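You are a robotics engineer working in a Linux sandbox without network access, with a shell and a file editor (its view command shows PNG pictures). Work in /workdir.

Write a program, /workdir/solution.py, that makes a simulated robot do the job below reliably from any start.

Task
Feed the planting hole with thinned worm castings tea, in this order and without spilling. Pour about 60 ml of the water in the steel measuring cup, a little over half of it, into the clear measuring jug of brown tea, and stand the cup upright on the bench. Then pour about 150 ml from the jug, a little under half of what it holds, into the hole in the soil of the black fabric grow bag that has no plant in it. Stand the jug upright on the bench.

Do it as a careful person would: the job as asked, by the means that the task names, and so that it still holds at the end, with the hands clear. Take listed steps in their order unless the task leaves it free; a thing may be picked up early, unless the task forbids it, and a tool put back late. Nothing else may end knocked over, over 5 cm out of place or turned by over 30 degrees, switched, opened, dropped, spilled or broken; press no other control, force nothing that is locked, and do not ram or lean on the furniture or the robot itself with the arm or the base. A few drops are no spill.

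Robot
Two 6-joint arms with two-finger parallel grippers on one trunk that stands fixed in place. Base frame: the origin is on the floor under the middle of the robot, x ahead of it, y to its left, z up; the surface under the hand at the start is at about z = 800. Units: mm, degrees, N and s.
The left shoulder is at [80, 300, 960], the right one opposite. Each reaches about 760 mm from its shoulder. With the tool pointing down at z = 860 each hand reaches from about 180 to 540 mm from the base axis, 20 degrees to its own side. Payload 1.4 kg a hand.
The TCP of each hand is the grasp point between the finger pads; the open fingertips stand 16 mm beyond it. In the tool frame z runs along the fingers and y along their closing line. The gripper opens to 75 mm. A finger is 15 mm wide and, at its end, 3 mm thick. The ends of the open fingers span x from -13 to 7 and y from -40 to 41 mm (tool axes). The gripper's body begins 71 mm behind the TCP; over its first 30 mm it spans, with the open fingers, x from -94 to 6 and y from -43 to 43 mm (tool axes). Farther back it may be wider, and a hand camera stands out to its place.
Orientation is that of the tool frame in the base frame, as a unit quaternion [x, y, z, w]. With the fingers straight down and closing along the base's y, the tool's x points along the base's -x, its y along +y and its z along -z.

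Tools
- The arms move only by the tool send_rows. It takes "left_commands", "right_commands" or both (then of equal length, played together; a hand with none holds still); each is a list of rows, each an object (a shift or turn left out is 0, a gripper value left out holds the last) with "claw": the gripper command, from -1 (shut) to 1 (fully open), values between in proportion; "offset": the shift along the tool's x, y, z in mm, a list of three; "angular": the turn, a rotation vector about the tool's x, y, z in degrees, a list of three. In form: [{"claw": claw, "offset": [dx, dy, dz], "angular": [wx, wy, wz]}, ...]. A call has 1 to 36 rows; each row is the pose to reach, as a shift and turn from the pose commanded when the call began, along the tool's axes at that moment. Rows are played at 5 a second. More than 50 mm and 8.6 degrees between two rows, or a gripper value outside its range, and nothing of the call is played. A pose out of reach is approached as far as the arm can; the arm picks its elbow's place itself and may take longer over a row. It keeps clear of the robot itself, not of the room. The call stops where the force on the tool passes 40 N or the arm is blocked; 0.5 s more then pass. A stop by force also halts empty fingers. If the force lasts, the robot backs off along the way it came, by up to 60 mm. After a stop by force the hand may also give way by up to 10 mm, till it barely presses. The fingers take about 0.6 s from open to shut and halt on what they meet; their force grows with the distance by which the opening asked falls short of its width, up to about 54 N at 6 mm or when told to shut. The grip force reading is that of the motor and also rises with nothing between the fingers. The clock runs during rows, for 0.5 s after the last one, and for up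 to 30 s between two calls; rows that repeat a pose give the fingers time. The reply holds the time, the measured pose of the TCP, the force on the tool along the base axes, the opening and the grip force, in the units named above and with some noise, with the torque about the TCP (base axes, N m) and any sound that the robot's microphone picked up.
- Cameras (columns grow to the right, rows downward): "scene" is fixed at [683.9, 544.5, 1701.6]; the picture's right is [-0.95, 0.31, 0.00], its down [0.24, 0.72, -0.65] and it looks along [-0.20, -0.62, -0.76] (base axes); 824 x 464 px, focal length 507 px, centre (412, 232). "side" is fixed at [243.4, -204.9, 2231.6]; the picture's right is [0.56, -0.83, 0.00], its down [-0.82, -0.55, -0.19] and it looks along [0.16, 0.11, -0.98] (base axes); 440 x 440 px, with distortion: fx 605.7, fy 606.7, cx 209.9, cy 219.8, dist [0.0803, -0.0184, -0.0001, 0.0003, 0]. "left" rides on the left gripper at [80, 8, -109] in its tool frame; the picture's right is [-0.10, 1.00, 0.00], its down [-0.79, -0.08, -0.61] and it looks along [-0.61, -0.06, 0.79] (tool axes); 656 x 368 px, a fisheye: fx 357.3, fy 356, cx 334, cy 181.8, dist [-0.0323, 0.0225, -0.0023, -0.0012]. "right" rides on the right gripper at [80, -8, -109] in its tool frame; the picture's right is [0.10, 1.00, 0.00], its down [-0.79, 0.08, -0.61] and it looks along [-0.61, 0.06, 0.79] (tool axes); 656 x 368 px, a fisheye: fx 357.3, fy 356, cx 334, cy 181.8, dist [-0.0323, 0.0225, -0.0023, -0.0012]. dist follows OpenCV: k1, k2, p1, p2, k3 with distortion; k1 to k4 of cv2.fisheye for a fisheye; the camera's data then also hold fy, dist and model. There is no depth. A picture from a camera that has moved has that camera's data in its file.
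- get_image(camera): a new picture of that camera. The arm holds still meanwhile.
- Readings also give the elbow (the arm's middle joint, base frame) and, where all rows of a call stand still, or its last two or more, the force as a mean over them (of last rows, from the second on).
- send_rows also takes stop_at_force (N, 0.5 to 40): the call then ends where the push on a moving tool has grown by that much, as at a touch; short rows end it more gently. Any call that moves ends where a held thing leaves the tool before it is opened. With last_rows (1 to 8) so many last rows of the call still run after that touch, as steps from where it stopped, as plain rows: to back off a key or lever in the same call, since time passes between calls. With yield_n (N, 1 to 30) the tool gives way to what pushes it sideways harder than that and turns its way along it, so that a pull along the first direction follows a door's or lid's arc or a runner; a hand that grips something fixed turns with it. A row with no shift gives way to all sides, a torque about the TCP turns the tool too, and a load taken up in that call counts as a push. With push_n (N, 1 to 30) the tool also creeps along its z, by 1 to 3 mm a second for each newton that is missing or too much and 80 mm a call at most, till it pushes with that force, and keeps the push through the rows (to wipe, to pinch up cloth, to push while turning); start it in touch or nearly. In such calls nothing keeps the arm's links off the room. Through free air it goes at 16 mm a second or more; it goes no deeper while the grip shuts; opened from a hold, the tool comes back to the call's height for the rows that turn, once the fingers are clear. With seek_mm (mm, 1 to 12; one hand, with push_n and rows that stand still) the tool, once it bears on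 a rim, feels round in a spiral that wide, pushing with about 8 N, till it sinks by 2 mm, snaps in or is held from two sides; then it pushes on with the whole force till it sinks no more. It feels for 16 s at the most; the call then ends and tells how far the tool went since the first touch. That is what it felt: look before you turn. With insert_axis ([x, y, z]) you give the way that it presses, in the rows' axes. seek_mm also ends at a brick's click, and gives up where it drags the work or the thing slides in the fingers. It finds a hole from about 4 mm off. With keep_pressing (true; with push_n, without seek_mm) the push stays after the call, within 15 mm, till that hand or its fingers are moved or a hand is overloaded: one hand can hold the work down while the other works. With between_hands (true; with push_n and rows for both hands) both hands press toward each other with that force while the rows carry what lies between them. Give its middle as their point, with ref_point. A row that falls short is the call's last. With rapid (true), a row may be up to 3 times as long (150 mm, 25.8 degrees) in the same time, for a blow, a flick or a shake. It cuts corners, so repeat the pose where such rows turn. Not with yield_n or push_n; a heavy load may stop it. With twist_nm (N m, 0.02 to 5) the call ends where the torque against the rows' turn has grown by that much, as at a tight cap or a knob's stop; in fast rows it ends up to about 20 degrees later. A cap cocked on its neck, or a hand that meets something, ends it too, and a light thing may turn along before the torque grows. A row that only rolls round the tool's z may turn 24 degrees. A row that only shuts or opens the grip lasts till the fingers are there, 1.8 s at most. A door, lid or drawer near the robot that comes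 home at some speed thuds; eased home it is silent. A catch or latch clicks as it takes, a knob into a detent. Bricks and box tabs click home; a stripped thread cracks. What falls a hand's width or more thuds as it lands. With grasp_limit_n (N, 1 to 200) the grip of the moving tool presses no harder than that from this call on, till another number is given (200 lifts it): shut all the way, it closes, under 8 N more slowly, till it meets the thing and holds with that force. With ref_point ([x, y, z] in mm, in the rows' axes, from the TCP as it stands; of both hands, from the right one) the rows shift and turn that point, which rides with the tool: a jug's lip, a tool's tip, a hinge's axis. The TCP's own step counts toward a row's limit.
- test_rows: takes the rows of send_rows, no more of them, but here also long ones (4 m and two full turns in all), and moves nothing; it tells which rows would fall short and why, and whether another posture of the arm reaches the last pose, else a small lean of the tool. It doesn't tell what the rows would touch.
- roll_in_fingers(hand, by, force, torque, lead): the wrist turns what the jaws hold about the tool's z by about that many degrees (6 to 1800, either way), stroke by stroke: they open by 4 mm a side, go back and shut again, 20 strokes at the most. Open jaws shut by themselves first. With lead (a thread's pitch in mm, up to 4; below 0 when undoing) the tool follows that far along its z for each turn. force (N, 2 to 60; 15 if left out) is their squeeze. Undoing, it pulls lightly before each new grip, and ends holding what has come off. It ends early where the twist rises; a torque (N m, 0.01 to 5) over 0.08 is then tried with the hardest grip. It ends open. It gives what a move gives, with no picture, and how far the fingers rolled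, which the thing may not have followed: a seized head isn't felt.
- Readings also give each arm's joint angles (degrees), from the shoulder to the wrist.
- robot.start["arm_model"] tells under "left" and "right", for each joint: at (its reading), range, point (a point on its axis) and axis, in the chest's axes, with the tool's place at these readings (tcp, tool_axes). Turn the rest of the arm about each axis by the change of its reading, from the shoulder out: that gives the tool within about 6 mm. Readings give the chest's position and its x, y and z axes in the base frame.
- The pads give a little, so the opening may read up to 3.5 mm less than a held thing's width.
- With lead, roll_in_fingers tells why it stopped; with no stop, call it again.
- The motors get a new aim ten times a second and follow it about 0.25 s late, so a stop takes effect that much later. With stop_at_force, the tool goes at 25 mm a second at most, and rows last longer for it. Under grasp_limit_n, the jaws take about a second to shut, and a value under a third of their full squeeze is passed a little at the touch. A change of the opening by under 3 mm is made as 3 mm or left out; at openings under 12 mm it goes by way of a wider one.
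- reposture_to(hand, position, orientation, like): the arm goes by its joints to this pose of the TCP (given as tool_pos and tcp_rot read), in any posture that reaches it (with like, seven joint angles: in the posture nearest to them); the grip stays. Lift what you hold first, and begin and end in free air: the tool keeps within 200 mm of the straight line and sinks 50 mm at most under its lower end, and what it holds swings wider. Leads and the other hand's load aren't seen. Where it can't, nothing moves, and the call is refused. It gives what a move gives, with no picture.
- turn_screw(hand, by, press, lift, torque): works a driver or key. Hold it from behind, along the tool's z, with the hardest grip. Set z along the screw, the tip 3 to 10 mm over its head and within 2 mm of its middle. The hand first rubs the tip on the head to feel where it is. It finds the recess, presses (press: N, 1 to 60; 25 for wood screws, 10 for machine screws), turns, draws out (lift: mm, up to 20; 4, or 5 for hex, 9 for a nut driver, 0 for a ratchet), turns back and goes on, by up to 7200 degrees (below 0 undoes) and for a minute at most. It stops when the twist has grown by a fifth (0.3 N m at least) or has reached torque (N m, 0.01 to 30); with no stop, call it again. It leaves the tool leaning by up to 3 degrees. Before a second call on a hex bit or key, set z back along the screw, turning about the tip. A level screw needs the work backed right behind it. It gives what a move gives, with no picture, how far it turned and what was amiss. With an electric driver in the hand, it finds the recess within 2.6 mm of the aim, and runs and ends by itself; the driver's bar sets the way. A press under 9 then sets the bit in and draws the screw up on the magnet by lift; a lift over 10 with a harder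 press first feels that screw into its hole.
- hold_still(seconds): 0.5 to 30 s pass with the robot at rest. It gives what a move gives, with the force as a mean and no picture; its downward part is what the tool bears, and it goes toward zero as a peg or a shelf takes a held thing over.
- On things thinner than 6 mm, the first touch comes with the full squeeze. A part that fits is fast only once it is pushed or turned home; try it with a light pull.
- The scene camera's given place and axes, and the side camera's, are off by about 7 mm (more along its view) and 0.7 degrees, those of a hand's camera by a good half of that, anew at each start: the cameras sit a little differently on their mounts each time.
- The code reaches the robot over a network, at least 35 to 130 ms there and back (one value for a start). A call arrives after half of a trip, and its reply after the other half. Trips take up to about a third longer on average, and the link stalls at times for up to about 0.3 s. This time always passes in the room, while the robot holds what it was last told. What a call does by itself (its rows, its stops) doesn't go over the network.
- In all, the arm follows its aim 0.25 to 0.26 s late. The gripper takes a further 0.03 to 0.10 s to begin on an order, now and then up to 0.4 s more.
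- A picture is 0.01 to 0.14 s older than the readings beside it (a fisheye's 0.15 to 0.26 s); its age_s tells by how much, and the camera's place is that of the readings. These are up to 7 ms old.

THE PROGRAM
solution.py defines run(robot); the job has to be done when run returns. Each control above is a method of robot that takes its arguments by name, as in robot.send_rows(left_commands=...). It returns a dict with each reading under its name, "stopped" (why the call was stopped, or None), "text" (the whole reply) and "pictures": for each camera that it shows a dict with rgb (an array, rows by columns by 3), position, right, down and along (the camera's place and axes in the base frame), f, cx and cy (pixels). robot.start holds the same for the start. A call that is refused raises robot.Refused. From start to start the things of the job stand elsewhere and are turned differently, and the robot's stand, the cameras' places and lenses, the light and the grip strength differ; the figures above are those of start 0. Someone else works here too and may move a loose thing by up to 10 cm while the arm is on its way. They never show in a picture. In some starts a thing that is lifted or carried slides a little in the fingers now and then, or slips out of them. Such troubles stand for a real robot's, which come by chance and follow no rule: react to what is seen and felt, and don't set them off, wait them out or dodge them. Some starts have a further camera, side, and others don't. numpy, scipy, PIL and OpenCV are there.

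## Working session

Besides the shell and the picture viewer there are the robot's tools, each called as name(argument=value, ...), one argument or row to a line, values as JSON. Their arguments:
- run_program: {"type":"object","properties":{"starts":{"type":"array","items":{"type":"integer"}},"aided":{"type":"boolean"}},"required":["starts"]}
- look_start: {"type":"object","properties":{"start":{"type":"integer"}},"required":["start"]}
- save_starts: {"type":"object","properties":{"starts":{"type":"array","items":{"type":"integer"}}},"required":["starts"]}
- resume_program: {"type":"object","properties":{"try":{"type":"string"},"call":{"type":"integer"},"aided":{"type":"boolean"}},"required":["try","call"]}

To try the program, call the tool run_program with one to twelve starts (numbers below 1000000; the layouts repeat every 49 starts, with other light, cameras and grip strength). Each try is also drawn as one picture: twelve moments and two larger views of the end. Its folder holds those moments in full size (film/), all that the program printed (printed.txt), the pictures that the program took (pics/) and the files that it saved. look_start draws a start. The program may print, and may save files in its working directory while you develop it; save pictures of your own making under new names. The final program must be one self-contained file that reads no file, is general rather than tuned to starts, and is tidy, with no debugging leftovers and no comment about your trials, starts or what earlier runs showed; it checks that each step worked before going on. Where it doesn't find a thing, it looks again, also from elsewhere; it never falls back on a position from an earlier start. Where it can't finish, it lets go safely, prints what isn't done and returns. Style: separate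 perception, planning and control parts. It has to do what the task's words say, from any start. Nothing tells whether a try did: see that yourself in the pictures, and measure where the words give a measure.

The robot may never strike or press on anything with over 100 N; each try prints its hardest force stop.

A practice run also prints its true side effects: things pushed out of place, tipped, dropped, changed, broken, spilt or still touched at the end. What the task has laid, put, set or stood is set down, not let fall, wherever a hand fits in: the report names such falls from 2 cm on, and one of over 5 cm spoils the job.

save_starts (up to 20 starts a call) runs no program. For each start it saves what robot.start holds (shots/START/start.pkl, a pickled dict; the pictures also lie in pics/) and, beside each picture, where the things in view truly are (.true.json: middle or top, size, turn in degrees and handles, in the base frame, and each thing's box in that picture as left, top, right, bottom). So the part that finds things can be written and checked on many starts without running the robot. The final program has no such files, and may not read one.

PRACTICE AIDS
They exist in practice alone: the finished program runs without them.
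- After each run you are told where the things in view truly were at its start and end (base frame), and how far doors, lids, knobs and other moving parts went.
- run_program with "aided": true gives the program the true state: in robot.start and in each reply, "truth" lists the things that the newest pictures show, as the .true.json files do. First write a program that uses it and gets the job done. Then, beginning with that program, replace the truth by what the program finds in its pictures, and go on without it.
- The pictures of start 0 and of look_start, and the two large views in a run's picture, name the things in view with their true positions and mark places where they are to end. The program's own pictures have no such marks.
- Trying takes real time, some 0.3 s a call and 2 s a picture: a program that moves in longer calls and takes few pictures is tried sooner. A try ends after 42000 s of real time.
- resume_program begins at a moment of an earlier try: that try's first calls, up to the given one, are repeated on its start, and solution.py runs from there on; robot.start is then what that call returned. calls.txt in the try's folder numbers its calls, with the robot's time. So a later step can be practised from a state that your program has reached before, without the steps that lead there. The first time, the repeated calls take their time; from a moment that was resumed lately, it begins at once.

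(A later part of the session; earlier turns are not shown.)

```bash
cd /workdir; wc -l src/* dev/*.py; cat runs/011_start20/trace.txt | head -100; cat runs/011_start20/printed.txt | tail -30
```

```text
   108 src/a_geometry.py
    87 src/b_robot.py
    83 src/c_shapes.py
   400 src/d_perception.py
   259 src/e_planning.py
    97 src/f_control.py
   403 src/g_job.py
    31 dev/armfit.py
    11 dev/crops.py
    23 dev/data.py
    22 dev/e1.py
    20 dev/e2.py
    23 dev/e3.py
    21 dev/e4.py
    62 dev/fit.py
    67 dev/hooks.py
   141 dev/lib0.py
     9 dev/load.py
    14 dev/mont.py
     7 dev/show.py
    14 dev/summ.py
    19 dev/util.py
    31 dev/x1.py
  1952 total
   0.0   pic 0 scene bag NEW [556.5 221.8] mid [556.5 221.8] yaw 0 top 231.4 n1 strain 1 TRUE [550.0, 221.0, 877.0] yaw -90.0 tilt 0 foot 800.0
   0.0   pic 0 scene jug NEW [ 583.2 -164.3] mid [ 598.3 -164.3] yaw 0 top 46.2 n1 strain 0 TRUE [590.0, -189.0, 872.0] yaw -80.0 tilt 0 foot 800.0
   0.0   pic 1 side bag [552.8 213.9] mid [552.8 213.9] yaw 0 top 233.3 n2 strain 3 TRUE [550.0, 221.0, 877.0] yaw -90.0 tilt 0 foot 800.0
   0.0   pic 1 side jug [ 586.2 -169.9] mid [ 601.3 -169.9] yaw 0 top 46.1 n2 strain 4 TRUE [590.0, -189.0, 872.0] yaw -80.0 tilt 0 foot 800.0
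  13.4   pic 2 scene bag [551.3 214.8] mid [551.3 214.8] yaw 0 top 235.2 n3 strain 6 TRUE [550.0, 221.0, 877.0] yaw -90.0 tilt 0 foot 800.0
  13.4   pic 2 scene jug [ 586.6 -171.1] mid [ 601.7 -171.1] yaw 0 top 45.9 n3 strain 6 TRUE [590.0, -189.0, 872.0] yaw -80.0 tilt 0 foot 800.0
  13.4   pic 3 side bag [550.2 214. ] mid [550.2 214. ] yaw 0 top 236.5 n4 strain 7 TRUE [550.0, 221.0, 877.0] yaw -90.0 tilt 0 foot 800.0
  13.4   pic 3 side jug [ 586.5 -170.2] mid [ 601.6 -170.2] yaw 0 top 45.5 n4 strain 7 TRUE [590.0, -189.0, 872.0] yaw -80.0 tilt 0 foot 800.0
  19.8   pic 4 right jug [ 586.  -172.3] mid [ 601.1 -172.3] yaw 0 top 44.8 n5 strain 9 TRUE [590.0, -189.0, 872.0] yaw -80.0 tilt 0 foot 800.0
  19.8   pic 4 right cup NEW [ 394.1 -185.4] mid [ 437.6 -185.4] yaw 0 top 52.0 n1 strain 10 TRUE [382.0, -230.0, 826.0] yaw -104.0 tilt 0 foot 800.0
  19.8 orient cup 116 margin 0.05 (0s)
  19.8 orient cup 116 margin 0.05 (0s)
  19.8 orient cup 116 margin 0.05 (0s)
  19.8 orient cup 116 margin 0.05 (0s)
  25.7 orient cup 116 margin 0.05 (0s)
  25.7 orient cup 116 margin 0.05 (0s)
  25.7 orient cup 116 margin 0.05 (0s)
  34.0   pic 5 right cup [ 394.  -184.4] mid [ 374.9 -145.3] yaw 116 top 52.0 n2 strain 11 TRUE [382.0, -230.0, 826.0] yaw -104.0 tilt 0 foot 800.0
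  34.0 orient cup -104 margin 0.23 (0s)
  38.5   pic 6 right cup [ 396.6 -184.9] mid [ 386.1 -227.1] yaw -104 top 52.0 n3 strain 18 TRUE [382.0, -230.0, 826.0] yaw -104.0 tilt 0 foot 800.0
  38.5 orient cup -104 margin 0.74 (0s)
  38.5 orient jug -78 margin 0.93 (0s)
  46.6 grip  right 42.0 TRUE [382.0, -230.0, 826.0] yaw -104.0 tilt 0 foot 800.0 TRUE [590.0, -189.0, 872.0] yaw -80.0 tilt 0 foot 800.0 (0s)
  50.5   pic 7 right cup [ 396.8 -185.3] mid [ 386.2 -227.5] yaw -104 top 52.0 n4 strain 20 TRUE [382.0, -230.0, 826.0] yaw -104.0 tilt 0 foot 800.0
  62.4 grip  right 6.1 TRUE [381.0, -228.0, 826.0] yaw -107.0 tilt 0 foot 800.0 TRUE [590.0, -189.0, 872.0] yaw -80.0 tilt 0 foot 800.0 (0s)
  67.0 take right cup   grip az 50 lean 45 q [  5.    0.8 131.9   8.3 -22.9 -19.5] err [-0.2  0.  -0.3  0.5  0.1 -0.1] TRUE [381.0, -229.0, 875.0] yaw -107.0 tilt 3 foot 846.0 (0s)
  73.2   pic 8 left jug [ 589.3 -171.9] mid [ 592.4 -186.7] yaw -78 top 44.3 n6 strain 20 TRUE [590.0, -189.0, 872.0] yaw -80.0 tilt 0 foot 800.0
  83.9 gauge     pic 9 286.4 ml [ 587.1 -165.5  799.8    0.2    0.3] agree 0.89 vis 1.00 (0s)
  89.7 gauge     pic 10 286.6 ml [ 589.4 -166.4  798.8    0.2    0.2] agree 0.90 vis 1.00 (0s)
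  89.7 cup 24 24.0 0.1 TRUE [565.0, -255.0, 1021.0] yaw -136.0 tilt 27 foot 962.0
  93.9 gauge     pic 11 285.6 ml [ 589.8 -166.5  798.9    0.2    0.2] agree 0.94 vis 1.00 (0s)
  93.9 cup 29.0 28.7 -0.9 TRUE [565.0, -254.0, 1026.0] yaw -137.0 tilt 32 foot 962.0
  98.2 gauge     pic 12 282.2 ml [ 587.8 -166.   800.     0.3    0.1] agree 0.90 vis 1.00 (0s)
  98.2 cup 34.0 33.8 -4.2 TRUE [564.0, -253.0, 1029.0] yaw -138.0 tilt 37 foot 959.0
 102.4 gauge     pic 13 296.4 ml [ 586.8 -165.2  800.6    0.8    0.2] agree 0.88 vis 1.00 (0s)
 102.4 cup 39.0 38.8 9.9 TRUE [565.0, -252.0, 1031.0] yaw -140.0 tilt 42 foot 958.0
 106.6 gauge     pic 14 318.0 ml [ 589.3 -166.5  799.3    0.3   -0.3] agree 0.82 vis 1.00 (0s)
 106.6 cup 44.0 43.9 31.5 TRUE [565.0, -250.0, 1036.0] yaw -142.0 tilt 47 foot 959.0
 110.8 gauge     pic 15 325.7 ml [ 589.  -166.1  799.3    0.5   -0.2] agree 0.87 vis 1.00 (0s)
 110.8 cup 49.0 49.0 39.2 TRUE [564.0, -248.0, 1042.0] yaw -144.0 tilt 52 foot 962.0
 115.1 gauge     pic 16 335.6 ml [ 589.  -166.1  799.2    0.5   -0.1] agree 0.95 vis 1.00 (0s)
 115.1 cup 54.0 53.7 49.1 TRUE [564.0, -245.0, 1045.0] yaw -147.0 tilt 57 foot 964.0
 118.7 gauge     pic 17 353.3 ml [ 582.9 -164.3  801.5    0.4    0.1] agree 0.93 vis 1.00 (0s)
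 118.7 cup 57.1 57.1 66.8 TRUE [564.0, -242.0, 1046.0] yaw -149.0 tilt 60 foot 963.0
 124.2 gauge     pic 18 343.0 ml [ 586.2 -165.3  800.4    0.4    0.4] agree 0.92 vis 1.00 (0s)
 129.1 plan_jug [516.9 -90. ] yaw -80 carry True (0s)
 145.1 grip  right 41.8 TRUE [426.0, -254.0, 826.0] yaw -104.0 tilt 0 foot 800.0 TRUE [590.0, -189.0, 872.0] yaw -80.0 tilt 0 foot 800.0 (0s)
 146.9 set_down right  [ 436.4 -210. ] yaw -100 (0s)
 148.9 grip  right 74.5 TRUE [426.0, -254.0, 826.0] yaw -104.0 tilt 0 foot 800.0 TRUE [590.0, -189.0, 872.0] yaw -80.0 tilt 0 foot 800.0 (0s)
 155.9   pic 19 right cup [ 440.1 -208.9] mid [ 432.8 -251.8] yaw -100 top 52.0 n1 strain 22 TRUE [426.0, -254.0, 826.0] yaw -104.0 tilt 0 foot 800.0
 159.9   pic 20 right cup [ 440.2 -212.1] mid [ 432.9 -254.9] yaw -100 top 52.0 n2 strain 24 TRUE [426.0, -254.0, 826.0] yaw -104.0 tilt 0 foot 800.0
 159.9 orient cup -104 margin 1.08 (0s)
 164.6   pic 21 right jug [ 587.1 -174.1] mid [ 590.3 -188.9] yaw -78 top 51.0 n1 strain 25 TRUE [590.0, -189.0, 872.0] yaw -80.0 tilt 0 foot 800.0
 167.9   pic 22 right jug [ 589.  -172.3] mid [ 592.1 -187.1] yaw -78 top 51.6 n2 strain 26 TRUE [590.0, -189.0, 872.0] yaw -80.0 tilt 0 foot 800.0
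 167.9 orient jug -82 margin 0.47 (0s)
 167.9 plan_jug [516.9 -90. ] yaw -80 carry True (0s)
 167.9 plan_jug [516.9 -90. ] yaw -80 carry True (0s)
 183.1 grip  right 41.5 TRUE [426.0, -254.0, 826.0] yaw -104.0 tilt 0 foot 800.0 TRUE [590.0, -189.0, 872.0] yaw -80.0 tilt 0 foot 800.0 (0s)
 187.1   pic 23 left jug [ 590.9 -173.3] mid [ 593.  -188.3] yaw -82 top 52.1 n3 strain 26 TRUE [590.0, -189.0, 872.0] yaw -80.0 tilt 0 foot 800.0
 199.1 grip  right 5.5 TRUE [426.0, -254.0, 826.0] yaw -104.0 tilt 0 foot 800.0 TRUE [591.0, -191.0, 873.0] yaw -81.0 tilt 0 foot 799.0 (0s)
 203.7 take right jug   grip az -45 lean 33 q [12.7 37.  58.1 61.3 21.8 48.3] err [-0.2 -0.3  0.  -0.2 -0.  -0.2] TRUE [588.0, -193.0, 919.0] yaw -82.0 tilt 1 foot 845.0 (1s)
 224.5 grip  right 41.8 TRUE [426.0, -254.0, 826.0] yaw -104.0 tilt 0 foot 800.0 TRUE [511.0, -114.0, 872.0] yaw -79.0 tilt 0 foot 800.0 (0s)
 226.3 set_down right  [516.9 -90. ] yaw -80 (0s)
 236.0   pic 24 left jug [509.  -98.8] mid [ 511.7 -113.7] yaw -80 top 52.0 n1 strain 27 TRUE [511.0, -114.0, 872.0] yaw -79.0 tilt 0 foot 800.0
 238.8   pic 25 left jug [509.4 -99. ] mid [ 512.2 -113.9] yaw -80 top 52.0 n2 strain 27 TRUE [511.0, -114.0, 872.0] yaw -79.0 tilt 0 foot 800.0
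 238.8 orient jug -82 margin 0.17 (0s)
 241.7   pic 26 left jug [509.5 -97.7] mid [ 511.6 -112.7] yaw -82 top 52.1 n3 strain 28 TRUE [511.0, -114.0, 872.0] yaw -79.0 tilt 0 foot 800.0
 241.7 orient jug -82 margin 0.24 (0s)
 244.6   pic 27 left jug [509.8 -97.9] mid [ 511.9 -112.8] yaw -82 top 52.0 n4 strain 28 TRUE [511.0, -114.0, 872.0] yaw -79.0 tilt 0 foot 800.0
 244.6 orient jug -82 margin 0.14 (0s)
 247.5   pic 28 left jug [510. -98.] mid [ 512.1 -112.9] yaw -82 top 52.0 n5 strain 28 TRUE [511.0, -114.0, 872.0] yaw -79.0 tilt 0 foot 800.0
 247.5 orient jug -82 margin 0.05 (0s)
 250.4   pic 29 left jug [510.3 -98. ] mid [ 512.4 -113. ] yaw -82 top 52.0 n6 strain 29 TRUE [511.0, -114.0, 872.0] yaw -79.0 tilt 0 foot 800.0
 250.4 orient jug 154 margin 0.06 (0s)
 250.4 Traceback (most recent call last):
  File "solution.py", line 1501, in run
    try: _run(Spy(robot))
         ~~~~^^^^^^^^^^^^
  File "solution.py", line 1437, in run
    Job(robot).do()
    ~~~~~~~~~~~~~^^
  File "solution.py", line 1429, in do
    stand = self.fetch_jug()
  File "solution.py", line 1373, in fetch_jug
    self.locate(self.left, JUG)
    ~~~~~~~~~~~^^^^^^^^^^^^^^^^
  File "solution.py", line 1170, in locate
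    raise Trouble(f"the {shape.name}'s handle was not made out")
<run_path>.Trouble: the jug's handle was not made out
added 57 ml of water to the tea
Traceback (most recent call last):
  File "solution.py", line 1501, in run
    try: _run(Spy(robot))
         ~~~~^^^^^^^^^^^^
  File "solution.py", line 1437, in run
    Job(robot).do()
    ~~~~~~~~~~~~~^^
  File "solution.py", line 1429, in do
    stand = self.fetch_jug()
  File "solution.py", line 1373, in fetch_jug
    self.locate(self.left, JUG)
    ~~~~~~~~~~~^^^^^^^^^^^^^^^^
  File "solution.py", line 1170, in locate
    raise Trouble(f"the {shape.name}'s handle was not made out")
<run_path>.Trouble: the jug's handle was not made out
```

```bash
cd /workdir; cat src/a_geometry.py src/b_robot.py src/c_shapes.py
```

```text
"""Thin the worm castings tea with water from the cup, then feed the planting hole with it.

Parts: geometry, the robot's model, the things' shapes, perception, planning, control, the job.
Lengths are in mm, angles in degrees and volumes in ml; a pose is a 4 x 4 matrix.
"""
from dataclasses import dataclass

import cv2
import numpy as np
from scipy import ndimage
from scipy.spatial.transform import Rotation


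class Trouble(Exception):
    """A step could not be done."""


# ======================================================================================
# Geometry. The functions also take stacks of angles, points and poses.
# ======================================================================================

def shift(x, y, z):
    offset = np.stack(np.broadcast_arrays(x, y, z), -1)
    pose = np.tile(np.eye(4), offset.shape[:-1] + (1, 1))
    pose[..., :3, 3] = offset
    return pose


def turn(axis, degrees):
    i, j = {"x": (1, 2), "y": (2, 0), "z": (0, 1)}[axis]
    angle = np.radians(degrees)
    pose = np.tile(np.eye(4), np.shape(angle) + (1, 1))
    pose[..., i, i] = pose[..., j, j] = np.cos(angle)
    pose[..., j, i] = np.sin(angle)
    pose[..., i, j] = -np.sin(angle)
    return pose


def pose_of(axes, origin):
    pose = np.eye(4)
    pose[:3, :3], pose[:3, 3] = axes, origin
    return pose


def nudge(six):
    """The pose of a shift followed by a rotation vector."""
    return pose_of(cv2.Rodrigues(np.radians(six[3:]))[0], six[:3])


def inverse(pose):
    back = np.zeros_like(pose)
    back[..., :3, :3] = np.swapaxes(pose[..., :3, :3], -1, -2)
    back[..., :3, 3] = -(back[..., :3, :3] @ pose[..., :3, 3:])[..., 0]
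    back[..., 3, 3] = 1
    return back


def place(pose, points):
    """Points (n x 3) of a pose's frame, in the frame that the pose is given in."""
    return np.asarray(points, float) @ np.swapaxes(pose[..., :3, :3], -1, -2) + pose[..., None, :3, 3]


def length(vectors):
    return np.linalg.norm(vectors, axis=-1)


def wrap(degrees):
    return (degrees + 180) % 360 - 180


def bearing(vector):
    return np.degrees(np.arctan2(vector[..., 1], vector[..., 0]))


def tilt_of(pose):
    return np.degrees(np.arccos(np.clip(pose[..., 2, 2], -1, 1)))


def angle_between(a, b):
    trace = (a[..., :3, :3] * b[..., :3, :3]).sum((-1, -2))
    return np.degrees(np.arccos(np.clip((trace - 1) / 2, -1, 1)))


def polar(radius, degrees, z):
    angle = np.radians(degrees)
    return np.stack(np.broadcast_arrays(radius * np.cos(angle), radius * np.sin(angle), z), -1)


def circle(radius, z, count):
    return polar(radius, np.arange(count) * 360 / count, z)


def grid(*axes):
    """Every combination of the axes' values, as one flat array per axis."""
    return [a.ravel() for a in np.meshgrid(*axes, indexing="ij")]


def blend(a, b, count=12):
    """Poses on the straight way from one pose to another."""
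    spin = Rotation.from_matrix(a[:3, :3].T @ b[:3, :3]).as_rotvec()
    return np.array([pose_of(a[:3, :3] @ cv2.Rodrigues(spin * u)[0], a[:3, 3] * (1 - u) + b[:3, 3] * u)
                     for u in np.linspace(0, 1, count)])


def resample(path, known, wanted):
    return np.stack([np.interp(wanted, known, column) for column in np.transpose(path)], -1)


# ======================================================================================
# The robot's model
# ======================================================================================

UPPER_ARM, FOREARM, ELBOW_BEND, WRIST, HAND_LENGTH, HAND_OFFSET = 264.0, 252.3, 13.75, 75.0, 165.3, 44.0
SHOULDER_OFFSET = 20.0
JOINT_LOW = np.array([-148, -88, 18, -88, -80, -118.0])
JOINT_HIGH = np.array([148, 118, 175, 88, 80, 118.0])
FULL_OPENING = 75.0

# Balls (x, y, z, radius) that cover the arm, each in its link's frame; a finger's y counts from its pad.
UPPER_ARM_BALLS = np.array([(0, 0, 120, 50), (0, 0, 190, 50), (0, 0, 264, 65.0)])
FOREARM_BALLS = np.array([(-40, 0, 50, 55), (-35, 0, 120, 48), (-18, 0, 185, 45), (0, 0, 252, 48.0)])
WRIST_BALLS = np.array([(0, 0, 40, 42), (0, 0, 75, 42), (-45, 0, 75, 38.0)])
HAND_BALLS = np.array([(-44, 0, -125, 36), (-72, 25, -86, 24), (-72, -25, -86, 24), (-15, 28, -86, 24),
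                       (-15, -28, -86, 24), (-12, 0, -84, 24), (85, 0, -109, 26), (48, 0, -122, 14),
                       (14, 0, -125, 14.0)])
FINGER_BALLS = np.array([(-64, 18, -62, 26), (-18, 20, -58, 26), (-38, 12, -36, 18), (-13, 14, -32, 19),
                         (-7, 7, -10, 13), (-2, 2, 8, 9.0)])


class Arm:
    """Kinematics of one arm. Joint angles are the motors'; the links stand `bias` from them."""

    def __init__(self, side):
        self.side = side
        self.sign = 1 if side == "right" else -1
        self.base = np.array([60.0, -300.0 * self.sign, 960.0])
        self.bias = np.zeros(6)
        self.mount = np.eye(4)  # pose of the hand's camera in the tool frame
        self.opening = FULL_OPENING

    def frames(self, q, bias=None):
        """Frames of the upper arm, forearm, wrist, hand and tool."""
        q = np.moveaxis(q + (self.bias if bias is None else bias), -1, 0)
        upper = shift(*self.base) @ turn("z", q[0]) @ shift(SHOULDER_OFFSET, 0, 0) @ turn("y", q[1])
        fore = upper @ shift(0, 0, UPPER_ARM) @ turn("y", q[2] - ELBOW_BEND)
        wrist = fore @ shift(0, 0, FOREARM) @ turn("y", q[3] + ELBOW_BEND)
        hand = wrist @ shift(0, 0, WRIST) @ turn("x", q[4])
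        return upper, fore, wrist, hand, hand @ turn("z", q[5]) @ shift(HAND_OFFSET, 0, HAND_LENGTH)

    def tool(self, q, bias=None):
        return self.frames(q, bias)[-1]

    def solve(self, tool, bias=None):
        """Joint angles for a tool pose, and how far (in degrees) they are from any limit."""
        axes = tool[..., :3, :3]
        wrist = tool[..., :3, 3] - axes @ [HAND_OFFSET, 0, HAND_LENGTH] - self.base
        yaw = np.radians(bearing(wrist))
        out, across = polar(1, np.degrees(yaw), 0), polar(1, np.degrees(yaw) + 90, 0)
        fingers = axes[..., 2]
        swing = -np.arcsin(np.clip((fingers * across).sum(-1), -1, 1))
        pitch = np.arctan2((fingers * out).sum(-1), fingers[..., 2])
        pitch = np.where(pitch < -0.5, pitch + 2 * np.pi, pitch)
        unrolled = polar(np.cos(pitch), np.degrees(yaw), -np.sin(pitch))
        roll = np.arctan2(-(unrolled * axes[..., 1]).sum(-1), (unrolled * axes[..., 0]).sum(-1))
        far = length(wrist[..., :2]) - SHOULDER_OFFSET - WRIST * np.sin(pitch)
        high = wrist[..., 2] - WRIST * np.cos(pitch)
        span = np.hypot(far, high)
        elbow = np.arccos(np.clip((span ** 2 - UPPER_ARM ** 2 - FOREARM ** 2) / (2 * UPPER_ARM * FOREARM), -1, 1))
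        shoulder = np.arctan2(far, high) - np.arctan2(FOREARM * np.sin(elbow), UPPER_ARM + FOREARM * np.cos(elbow))
        q = np.degrees(np.stack([yaw, shoulder, elbow, pitch - shoulder - elbow, swing, roll], -1))
        q = q + [0, 0, ELBOW_BEND, -ELBOW_BEND, 0, 0] - (self.bias if bias is None else bias)
        return q, np.where(span < UPPER_ARM + FOREARM, self.leeway(q).min(-1), -90)

    @staticmethod
    def leeway(q):
        return np.minimum(q - JOINT_LOW, JOINT_HIGH - q)

    def balls(self, q, opening=None):
        """Centres and radii of the balls that cover the arm; the fingers' come last."""
        upper, fore, wrist, _, tool = self.frames(q)
        finger = FINGER_BALLS + [0, (self.opening if opening is None else opening) / 2, 0, 0]
        parts = [(upper, UPPER_ARM_BALLS), (fore, FOREARM_BALLS), (wrist, WRIST_BALLS), (tool, HAND_BALLS),
                 (tool, finger), (tool, finger * [1, -1, 1, 1])]
        return (np.concatenate([place(frame, balls[:, :3]) for frame, balls in parts], -2),
                np.concatenate([balls[:, 3] for _, balls in parts]))

    def torques(self, q, weight, point):
        """The joint torques (N m) that bear a weight (N) at a point of the tool frame."""
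        upper, fore, wrist, hand, tool = self.frames(q)
        at = place(tool, [point])[..., 0, :]
        hinges = ((upper, 1), (fore, 1), (wrist, 1), (hand, 0), (hand, 2))
        levers = [np.cross(link[..., :3, axis], at - link[..., :3, 3])[..., 2] for link, axis in hinges]
        return np.stack([0 * levers[0]] + levers, -1) * np.asarray(weight)[..., None] / 1000


# ======================================================================================
# The things' shapes. A thing's frame is at the middle of its foot, z up, x along its handle.
# ======================================================================================

BENCH = 800.0
SOLID = -1e4  # inner radius of a ring that has no hole


@dataclass(frozen=True)
class Cone:
    """The part of a thing that shows dark against the bench; its radius at height z is radius + flare * z."""
    radius: float
    flare: float
    floor: float
    top: float
    top_spread: float
    roughness: float  # how far it is from that shape, as a share of its size
    shine: float = 0.0  # how much an edge counts that is brighter inside


@dataclass(frozen=True, eq=False)
class Shape:
    name: str
    height: float
    rim: float  # radius
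    cone: Cone
    rings: tuple  # upright rings (x, inner radius, outer radius, top) that cover it


@dataclass(frozen=True, eq=False)
class Vessel(Shape):
    taper: float  # how far the wall leans out
    pinch_depth: float  # how far under the rim it is held
    skin: np.ndarray  # points on its outside
    weight: float  # N, when empty
    carry_tilt: float  # it can lean this far without losing a drop
    strokes: list  # straight edges of its handle and spout
    faintness: float  # how faint those may be in a picture


CUP = Vessel("cup", 52.0, 39.0, Cone(39, 0, 52, 52, 0.1, 0.002, shine=0.8),
             ((0, SOLID, 40, 52), (56, SOLID, 16, 52), (84, SOLID, 16, 52), (110, SOLID, 16, 52)),
             taper=2.0, pinch_depth=5.0, weight=0.7, carry_tilt=12.0, faintness=0.02,
             strokes=[[(46, 8.5 * side, 51), (115, 11 * side, 51)] for side in (-1, 1)],
             skin=np.vstack([circle(37, 0, 10), circle(39, 52, 10), [(65, 0, 50), (95, 0, 50), (123, 0, 50)]]))
JUG = Vessel("jug", 144.5, 59.5, Cone(46.46, 0.08, 5.2, 46, 8, 0),
             ((0, SOLID, 61, 145), (-58, SOLID, 15, 145), (82, SOLID, 20, 142)),
             taper=4.5, pinch_depth=12.0, weight=1.5, carry_tilt=42.0, faintness=0.008,
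             strokes=[[(x0, y0 * side, z0), (x1, y1 * side, z1)] for side in (-1, 1) for x0, y0, z0, x1, y1, z1 in (
                 (101, 11, 122, 100, 11, 75), (100, 11, 75, 98, 11, 30), (89, 11, 118, 88, 11, 30),
                 (60, 11, 141, 90, 11, 139), (-58, 16, 144, -71, 3, 144))],
             skin=np.vstack([circle(48, 0, 12), circle(54, 72, 12), circle(60, 145, 12),
                             [(-72, 0, 144), (98, 0, 28), (100, 0, 80), (101, 0, 135)]]))
BAG = Shape("bag", 236.0, 157.0, Cone(153, 0.03, 10, 230, 4, 0.03),
            ((0, 137, 177, 246), (0, 100, 170, 155), (0, SOLID, 170, 50)))

SPOUT = np.array([-72.0, 0.0, 144.0])
WATER_WEIGHT = 0.00981  # N per ml


def tea_radius(z):
    return JUG.cone.radius + JUG.cone.flare * z


def tea_volume(level):
    return np.pi * (tea_radius(level) ** 3 - tea_radius(JUG.cone.floor) ** 3) / (3 * JUG.cone.flare) / 1000


def tea_level(volume):
    levels = np.arange(JUG.height)
    return float(np.interp(volume, tea_volume(levels), levels))


def pouring_tilt(volume):
    """The tilt at which the jug keeps just so much behind its spout."""
    tilts = np.arange(89.0, 10.0, -0.5)
    z = np.arange(JUG.cone.floor + 0.25, JUG.height, 0.5)
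    shore = SPOUT[0] + (SPOUT[2] - z) / np.tan(np.radians(tilts))[:, None]
    half_arc = np.arccos(np.clip(-shore / tea_radius(z), -1, 1))
    kept = (tea_radius(z) ** 2 * (half_arc - np.sin(2 * half_arc) / 2)).sum(1) * 0.5 / 1000
    return float(np.interp(volume, kept, tilts))
```

```bash
cd /workdir; cat src/d_perception.py
```

```text
# ======================================================================================
# Perception. Outlines of the things are fitted to edges in the pictures. All the sightings
# together tell where the things are and how the arms' joints and the cameras are off.
# ======================================================================================

class Unknown:
    """Some numbers to be estimated, with a first guess and its spread."""

    def __init__(self, guess, spread):
        self.guess = np.array(guess, float)
        self.spread = np.broadcast_to(np.array(spread, float), self.guess.shape)
        self.value = self.guess.copy()


def adjust(sightings, unknowns, rounds=3):
    """Fit the unknowns to the sightings by robust least squares."""
    unknowns = list(dict.fromkeys(unknowns))
    ends = np.cumsum([len(u.value) for u in unknowns])
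    columns = {u: np.arange(end - len(u.value), end) for u, end in zip(unknowns, ends)}
    blocks = []
    for sighting in sightings:
        mine = [u for u in sighting.unknowns() if u in columns]
        misfit, slopes = sighting.misfit(), []
        for unknown in mine:
            for k in range(len(unknown.value)):
                unknown.value[k] += 0.01
                slopes.append((sighting.misfit() - misfit) / 0.01)
                unknown.value[k] -= 0.01
        if mine:
            blocks.append((sighting, np.concatenate([columns[u] for u in mine]), np.array(slopes)))
    firmness = np.concatenate([u.spread for u in unknowns]) ** -2.0
    for done in range(rounds):
        normal = np.diag(firmness)
        pull = firmness * np.concatenate([u.value - u.guess for u in unknowns])
        for sighting, index, slopes in blocks:
            misfit = sighting.misfit()
            scale = max(sighting.noise, 1.5 * np.median(np.abs(misfit)))
            weighted = slopes / (1 + (misfit / scale) ** 2) / sighting.noise ** 2 / EDGES_PER_CLUE
            normal[np.ix_(index, index)] += weighted @ slopes.T
            pull[index] += weighted @ misfit
        step = np.linalg.solve(normal, pull)
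        for unknown in unknowns:
            unknown.value -= step[columns[unknown]]


EDGES_PER_CLUE = 6  # neighbouring edge points err alike, so this many count as one


def sample(image, pixels):
    return ndimage.map_coordinates(image, [pixels[..., 1], pixels[..., 0]], order=1, mode="nearest")


class Camera:
    """A camera's lens and its seat, in the room or on an arm's tool."""

    def __init__(self, name, data, arm=None, reading=np.eye(4)):
        self.name, self.arm = name, arm
        self.size = np.array(data["rgb"].shape[1::-1])
        self.focal = np.array([data["f"], data.get("fy", data["f"])])
        self.centre = np.array([data["cx"], data["cy"]])
        self.dist = np.array(data.get("dist", np.zeros(5)), float)
        self.fisheye = data.get("model") == "fisheye"
        u, _, v = np.linalg.svd(np.stack([data["right"], data["down"], data["along"]], 1))
        self.given = inverse(reading) @ pose_of(u @ v, data["position"])
        self.error = Unknown(np.zeros(6), (2.5, 2.5, 4, 0.3, 0.3, 0.3) if arm else (5, 5, 9, 0.5, 0.5, 0.5))
        self.bias = None
        self.open_view = np.ones(self.size[::-1], np.uint8)
        if arm:
            self.bias = Unknown(np.zeros(6), (1.3, 1.8, 1.8, 2.8, 1.8, 1.8))
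            arm.bias = self.bias.value
            centres, radii = arm.balls(np.zeros(6), FULL_OPENING)
            self.open_view = self.unhidden(place(inverse(arm.tool(np.zeros(6)) @ self.given), centres), radii)

    def seat(self):
        return self.given @ nudge(self.error.value)

    def project(self, points):
        """Pixels of points in the camera's frame; those far out of view land outside the picture."""
        k, off_axis = self.dist, length(points[..., :2]) + 1e-9
        angle = np.arctan2(off_axis, points[..., 2])
        if self.fisheye:
            t = np.minimum(angle, 1.3) ** 2
            radius = angle * (1 + t * (k[0] + t * (k[1] + t * (k[2] + t * k[3]))))
        else:
            t = np.tan(np.minimum(angle, 0.8)) ** 2
            radius = np.tan(np.minimum(angle, 1.4)) * (1 + t * (k[0] + t * (k[1] + t * k[4])))
        return points[..., :2] * (radius / off_axis)[..., None] * self.focal + self.centre

    def unhidden(self, centres, radii):
        """Mask of the pixels that balls in the camera's frame leave free."""
        mask = np.ones(self.size[::-1], np.uint8)
        for centre, radius in zip(centres, radii + 2):
            if length(centre) > 1.2 * radius and centre[2] > radius:
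                facing = turn("z", bearing(centre)) @ turn("y", np.degrees(np.arccos(centre[2] / length(centre))))
                rim = place(facing, circle(radius, np.sqrt(centre @ centre - radius ** 2), 16))
                cv2.fillConvexPoly(mask, cv2.convexHull(self.project(rim).astype(np.int32)), 0)
        return mask

    def covers(self, pixels, mask, border=4):
        inside = ((pixels > border) & (pixels < self.size - 1 - border)).all(-1)
        at = np.clip(pixels.round().astype(int), 0, self.size - 1)
        return inside & (mask[at[..., 1], at[..., 0]] > 0)

    def shows(self, points):
        return self.covers(self.project(points), self.open_view, border=20)


class Picture:
    """A picture, the joint angles that it was taken at, and the parts of it that the arms leave free."""

    def __init__(self, camera, rgb, q, centres, radii):
        self.camera, self.q = camera, q
        self.wobble = Unknown(np.zeros(6), (0.15, 0.15, 0.15, 0.3, 0.4, 0.9)) if camera.arm else None  # backlash
        self.free = camera.unhidden(place(inverse(self.pose()), centres), radii)
        rgb = cv2.GaussianBlur(rgb.astype(np.float32), (0, 0), 0.7)
        bright = rgb[..., 1] >= np.percentile(rgb[..., 1], 90)
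        self.rgb = rgb / np.median(rgb[bright], 0)  # the bench comes out about white
        self.shade = self.rgb[..., 1].copy()

    def pose(self):
        camera = self.camera
        if camera.arm is None:
            return camera.seat()
        return camera.arm.tool(self.q + self.wobble.value) @ camera.seat()

    def project(self, points):
        return self.camera.project(place(inverse(self.pose()), points))

    def covers(self, pixels):
        return self.camera.covers(pixels, self.free)

    def unknowns(self):
        return [u for u in (self.camera.error, self.camera.bias, self.wobble) if u is not None]

    def slopes(self, blur, faint):
        """The brightness gradient, scaled to length one at edges that are well over `faint`."""
        down, right = np.gradient(np.log(cv2.GaussianBlur(self.shade, (0, 0), blur) + 0.15))
        norm = np.sqrt(down ** 2 + right ** 2 + faint ** 2)
        return right / norm, down / norm

    def across(self, points, ahead):
        """Pixels of points on curves, and the unit normals to the right of the way towards `ahead`."""
        pixels, onward = self.project(points), self.project(ahead)
        along = onward - pixels
        return pixels, along[..., ::-1] * [-1, 1] / (length(along)[..., None] + 1e-9)


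YAWS = np.arange(-180, 180, 2.0)
# How free a thing's x, y, z and its two leans are in a fit.
STANDING, LIFTED = (300, 300, 0.3, 0.05, 0.05), (30, 30, 30, 0.05, 0.05)
ROUGHLY_SEEN, WELL_SEEN = (60, 60, 30, 3, 3), (30, 30, 4, 0.7, 0.7)


class Thing:
    """Where a thing is believed to be: its foot's position and its lean, the top of its cone, and its yaw."""

    def __init__(self, shape, position, freedom=STANDING, top=None):
        self.shape = shape
        self.stand = Unknown([*position, 0, 0], freedom)
        self.top = top or Unknown([shape.cone.top], shape.cone.top_spread)
        self.yaw, self.yaw_hint = 0.0, np.zeros(len(YAWS))

    @property
    def position(self):
        return self.stand.value[:3].copy()

    def pose(self):
        return shift(*self.position) @ turn("z", self.yaw)

    def surface(self, azimuth, fraction):
        cone = self.shape.cone
        z = cone.floor + fraction * (self.top.value[0] - cone.floor)
        return place(nudge(np.r_[self.stand.value, 0]), polar(cone.radius + cone.flare * z, azimuth, z))

    def outline(self, picture, count, offset=np.zeros(3)):
        """Points of the cone's outline: azimuths, fractions of the height, pixels, outward normals, visibility."""
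        cone = self.shape.cone
        eye = picture.pose()[:3, 3] - self.position - offset
        reach = (cone.radius + cone.flare * eye[..., 2:]) / length(eye[..., :2])[..., None]
        near = np.degrees(np.arccos(np.clip(reach, -1, 1)))  # half the arc of the foot that shows
        around = np.linspace(-180, 180, count, endpoint=False) + 0 * near
        rungs = np.linspace(0.2, 0.8, count // 12 if cone.top > cone.floor else 0)
        sides = np.repeat([-1, 1], len(rungs)) * near
        azimuth = bearing(eye)[..., None] + np.concatenate([around, sides], -1)
        fraction = np.concatenate([np.abs(around) >= near, np.tile(rungs, 2) + 0 * near], -1)
        real = np.concatenate([np.isfinite(around), np.abs(sides) > 20], -1)
        pixels, normals = picture.across(self.surface(azimuth, fraction) + offset[..., None, :],
                                         self.surface(azimuth + 0.5, fraction) + offset[..., None, :])
        return azimuth, fraction, pixels, normals, real & picture.covers(pixels)


class Sighting:
    """The edges found along a thing's outline in a picture, within `reach` pixels of where it should be."""

    def __init__(self, picture, thing, reach):
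        self.picture, self.thing = picture, thing
        azimuth, fraction, pixels, normals, visible = thing.outline(picture, 72)
        steps = np.arange(-reach - 1, reach + 1.01, 0.5)
        rise = np.gradient(sample(picture.shade, pixels[:, None] + steps[:, None] * normals[:, None]), 0.5, axis=1)
        rise = np.maximum(rise, -thing.shape.cone.shine ** 3 * rise)
        before, here, after = rise[:, :-2], rise[:, 1:-1], rise[:, 2:]
        peaks = np.where((here >= before) & (here > after), here * np.exp(-0.5 * (steps[1:-1] / reach) ** 2), 0)
        pick = np.arange(len(pixels)), peaks.argmax(1)
        before, here, after = before[pick], here[pick], after[pick]
        offset = steps[1:-1][pick[1]] + 0.25 * np.clip((before - after) / (before - 2 * here + after - 1e-9), -2, 2)
        found = visible & (peaks[pick] > 0.012)
        self.azimuth, self.fraction, self.normals = azimuth[found], fraction[found], normals[found]
        self.edges = (pixels + offset[:, None] * normals)[found]
        self.visible = visible.mean()
        self.size = np.sqrt(cv2.contourArea(cv2.convexHull(pixels.astype(np.float32))) / np.pi)  # radius in pixels
        self.noise = 0.3 + thing.shape.cone.roughness * self.size
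        self.count = max(visible.sum(), 1)

    def unknowns(self):
        return self.picture.unknowns() + [self.thing.stand, self.thing.top]

    def misfit(self):
        pixels = self.picture.project(self.thing.surface(self.azimuth, self.fraction))
        return ((pixels - self.edges) * self.normals).sum(-1)

    def agreement(self):
        """The share of the visible outline that lies on an edge."""
        return (np.abs(self.misfit()) < 2.5 * self.noise).sum() / self.count


def likeness(picture, shape, pixels):
    """How well (0 to 1) the colours inside outlines suit a thing: dark bag, red-brown tea, shiny grey cup."""
    middle = pixels.mean(-2, keepdims=True)
    inside = np.concatenate([middle + part * (pixels[..., k::3, :] - middle)
                             for k, part in enumerate((0.3, 0.6, 0.85))], -2)
    red, green, blue = (sample(picture.rgb[..., k], inside) for k in range(3))
    redness, yellowness = (red - green) / (red + green + 0.1), (green - blue) / (green + blue + 0.15)
    if shape is BAG:
        return np.interp(np.percentile(red, 80, axis=-1), (0.35, 0.55), (1, 0))
    if shape is JUG:
        return (np.interp(redness.mean(-1), (0.02, 0.06), (0, 1)) * np.interp(yellowness.mean(-1), (0.05, 0.12), (1, 0))
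                * np.interp(np.percentile(green, 85, axis=-1), (0.55, 0.8), (1, 0)))
    return (np.interp(np.abs(redness).mean(-1), (0.04, 0.07), (1, 0))
            * np.interp(np.abs(yellowness).mean(-1), (0.05, 0.09), (1, 0))
            * np.interp(green.std(-1), (0.04, 0.1), (0, 1)) * np.interp(green.mean(-1), (0.2, 0.3), (0, 1)))


def edge_match(picture, shape, pixels, normals, visible, blur):
    """How well (0 to 1) outlines run along edges that are darker inside."""
    right, down = picture.slopes(blur, 0.015)
    rising = (sample(right, pixels) * normals[..., 0] + sample(down, pixels) * normals[..., 1]) * visible
    return (np.maximum(rising, -shape.cone.shine * rising) ** 3).sum(-1) / np.maximum(visible.sum(-1), 0.7 * visible.shape[-1])


def handle_match(picture, thing):
    """For each of YAWS, how well the edges of a vessel's handle and spout lie along lines in the picture."""
    strokes = np.array(thing.shape.strokes, float)
    part = np.linspace(0.05, 0.95, 8)[:, None, None]
    points = (strokes[:, 0] + part * (strokes[:, 1] - strokes[:, 0])).reshape(-1, 3)
    ahead = points + np.tile(strokes[:, 1] - strokes[:, 0], (len(part), 1)) / 50
    poses = nudge(np.r_[thing.stand.value, 0]) @ turn("z", YAWS)
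    pixels, normals = picture.across(place(poses, points), place(poses, ahead))
    right, down = picture.slopes(0.6, thing.shape.faintness)
    cos2, sin2 = (sample(cv2.GaussianBlur(part, (0, 0), 1.0), pixels) for part in (right ** 2 - down ** 2, 2 * right * down))
    aligned = cos2 * (normals[..., 0] ** 2 - normals[..., 1] ** 2) + sin2 * 2 * normals[..., 0] * normals[..., 1]
    return (aligned * picture.covers(pixels)).mean(-1)


def scan(picture, shape, low, high, top=None):
    """The likeliest positions of a thing in a box of space."""
    step = shape.cone.radius / 8
    spots = np.stack(grid(*(np.arange(a, b + 1, size) for a, b, size in zip(low, high, (step, step, 30)))), -1)
    spots = spots[picture.camera.covers(picture.project(spots + [0, 0, shape.cone.top / 2]), 1 | picture.free)]
    if not len(spots):
        return []
    scale = picture.camera.focal[0] / np.median(length(spots - picture.pose()[:3, 3]))
    _, _, pixels, normals, visible = Thing(shape, np.zeros(3), top=top).outline(picture, 24, spots)
    score = edge_match(picture, shape, pixels, normals, visible, np.clip(0.4 * step * scale, 1, 4))
    hopeful = np.argsort(-score)[:2500]
    score, pixels, spots = score[hopeful] * likeness(picture, shape, pixels[hopeful]), pixels[hopeful], spots[hopeful]
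    found = []
    while len(found) < 5 and score.max() > 0.3:
        best = score.argmax()
        found.append(spots[best])
        score[length(pixels.mean(-2) - pixels[best].mean(-2)) < 0.2 * shape.cone.radius * scale] = 0
    return found


def trace(picture, shape, position, freedom, top=None):
    """Fit a thing's outline, from about `position`, to this picture alone. Gives its merit and the sighting."""
    probe = Thing(shape, position, freedom, None if top is None else Unknown(top.value, shape.cone.top_spread))
    size = Sighting(picture, probe, 2).size
    for part in (0.1, 0.06, 0.04, 0.03):
        sighting = Sighting(picture, probe, max(part * size, 1.5) + size * shape.cone.roughness)
        if len(sighting.edges) < 30:
            return 0.0, sighting
        adjust([sighting], [probe.stand, probe.top], 4)
    _, _, pixels, normals, visible = probe.outline(picture, 72)
    merit = (edge_match(picture, shape, pixels, normals, visible, 0.6 + size * shape.cone.roughness) * sighting.agreement()
             * likeness(picture, shape, pixels))
    if shape is CUP:
        merit *= np.interp(handle_match(picture, probe).max(), (0.1, 0.5), (0.6, 1))
    return merit, sighting


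WORK_LOW, WORK_HIGH = np.array([200, -600, BENCH]), np.array([800, 500, BENCH])
GOOD_MERIT = 0.42


class Scene:
    """What is known of the things, and all the sightings that it rests on."""

    def __init__(self):
        self.things = {}
        self.sightings = []
        self.pictures = []

    def sightings_of(self, shape):
        return [s for s in self.sightings if s.thing is self.things.get(shape)]

    def search(self, picture, shape, near=None, within=130, freedom=None):
        """The best sighting of a thing in a picture, anywhere on the bench or near a position; or None."""
        camera = picture.camera
        rough = camera.arm is not None and len({s.picture for s in self.sightings if s.picture.camera is camera}) < 2
        low, high = (WORK_LOW, WORK_HIGH) if near is None else (near - [within, within, 0], near + [within, within, 0])
        depth = np.array([0, 0, 30 if rough else 0])
        top = self.things[shape].top if shape in self.things else None
        starts = scan(picture, shape, low - 3 * depth[::-1] - depth, high + 3 * depth[::-1] + depth, top)
        starts += [] if near is None else [near]
        traced = [trace(picture, shape, start, freedom or (ROUGHLY_SEEN if rough else WELL_SEEN), top) for start in starts]
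        merit, sighting = max(traced, key=lambda pair: pair[0], default=(0, None))
        return sighting if merit > GOOD_MERIT else None

    def _unknowns(self):
        return list(dict.fromkeys(u for s in self.sightings for u in s.unknowns()))

    def _strain(self):
        return sum((((u.value - u.guess) / u.spread) ** 2).sum() for u in self._unknowns())

    def _admit(self, sighting, thing):
        """Add a sighting of a thing, unless it contradicts the others."""
        before = self._strain()
        sighting.thing = thing
        self.sightings.append(sighting)
        saved = [(u, u.value.copy()) for u in self._unknowns()]
        for _ in range(2):
            adjust(self.sightings, self._unknowns())
        if self._strain() < before + 50 and sighting.agreement() > 0.5:
            return True
        self.sightings.pop()
        for unknown, value in saved:
            unknown.value[:] = value
        return False

    def look_for(self, picture, shape):
        """Update a thing from a picture; tells whether it showed. One that has moved starts a new record."""
        known = self.things.get(shape)
        sighting = known and self.search(picture, shape, known.position) or self.search(picture, shape)
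        if sighting is None:
            return False
        x, y, _ = sighting.thing.position
        if known and self._admit(sighting, known):
            return True
        thing = Thing(shape, (x, y, BENCH), top=known and known.top)
        if not self._admit(sighting, thing):
            return False
        thing.yaw = known.yaw if known else 0.0
        self.things[shape] = thing
        return True

    def orient(self, shape):
        """Find a vessel's yaw from its sightings; tells by how much it beats any other."""
        thing = self.things[shape]
        votes = sum((handle_match(s.picture, thing) for s in self.sightings_of(shape)), thing.yaw_hint)
        votes = ndimage.gaussian_filter1d(votes, 1.0, mode="wrap")
        thing.yaw = YAWS[votes.argmax()]
        return votes.max() - votes[np.abs(wrap(YAWS - thing.yaw)) > 24].max()

    def put(self, shape, pose):
        """Note that a hand has stood a vessel at this pose."""
        thing = Thing(shape, (*pose[:2, 3], BENCH), top=self.things[shape].top)
        thing.yaw = bearing(pose[:3, 0])
        thing.yaw_hint = 0.5 * np.exp(-0.5 * (wrap(YAWS - thing.yaw) / 10) ** 2)
        self.things[shape] = thing

    def bare(self, points):
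        """Which points at the bench's height have shown as bare bench, or have had a vessel on them."""
        points = points * [1, 1, 0] + [0, 0, BENCH]
        bare = np.zeros(points.shape[:-1], bool)
        for picture in self.pictures:
            pixels = picture.project(points)
            colour = np.stack([sample(picture.rgb[..., k], pixels) for k in range(3)], -1)
            bare |= picture.covers(pixels) & (colour.min(-1) > 0.6) & (np.ptp(colour, axis=-1) < 0.15)
        for thing in {s.thing for s in self.sightings if s.thing.shape is not BAG}:
            bare |= length(points - thing.position) < thing.shape.rim + 15
        return bare

    def gauge(self, picture, position, level, freedom):
        """The jug's tea in a picture, fitted from about this position and level; or None."""
        top = Unknown([level], JUG.cone.top_spread)
        starts = [position] + scan(picture, JUG, position - [40, 40, 0], position + [40, 40, 0], top)[:2]
        merit, sighting = max((trace(picture, JUG, start, freedom, top) for start in starts), key=lambda pair: pair[0])
        return sighting if merit > GOOD_MERIT else None
```

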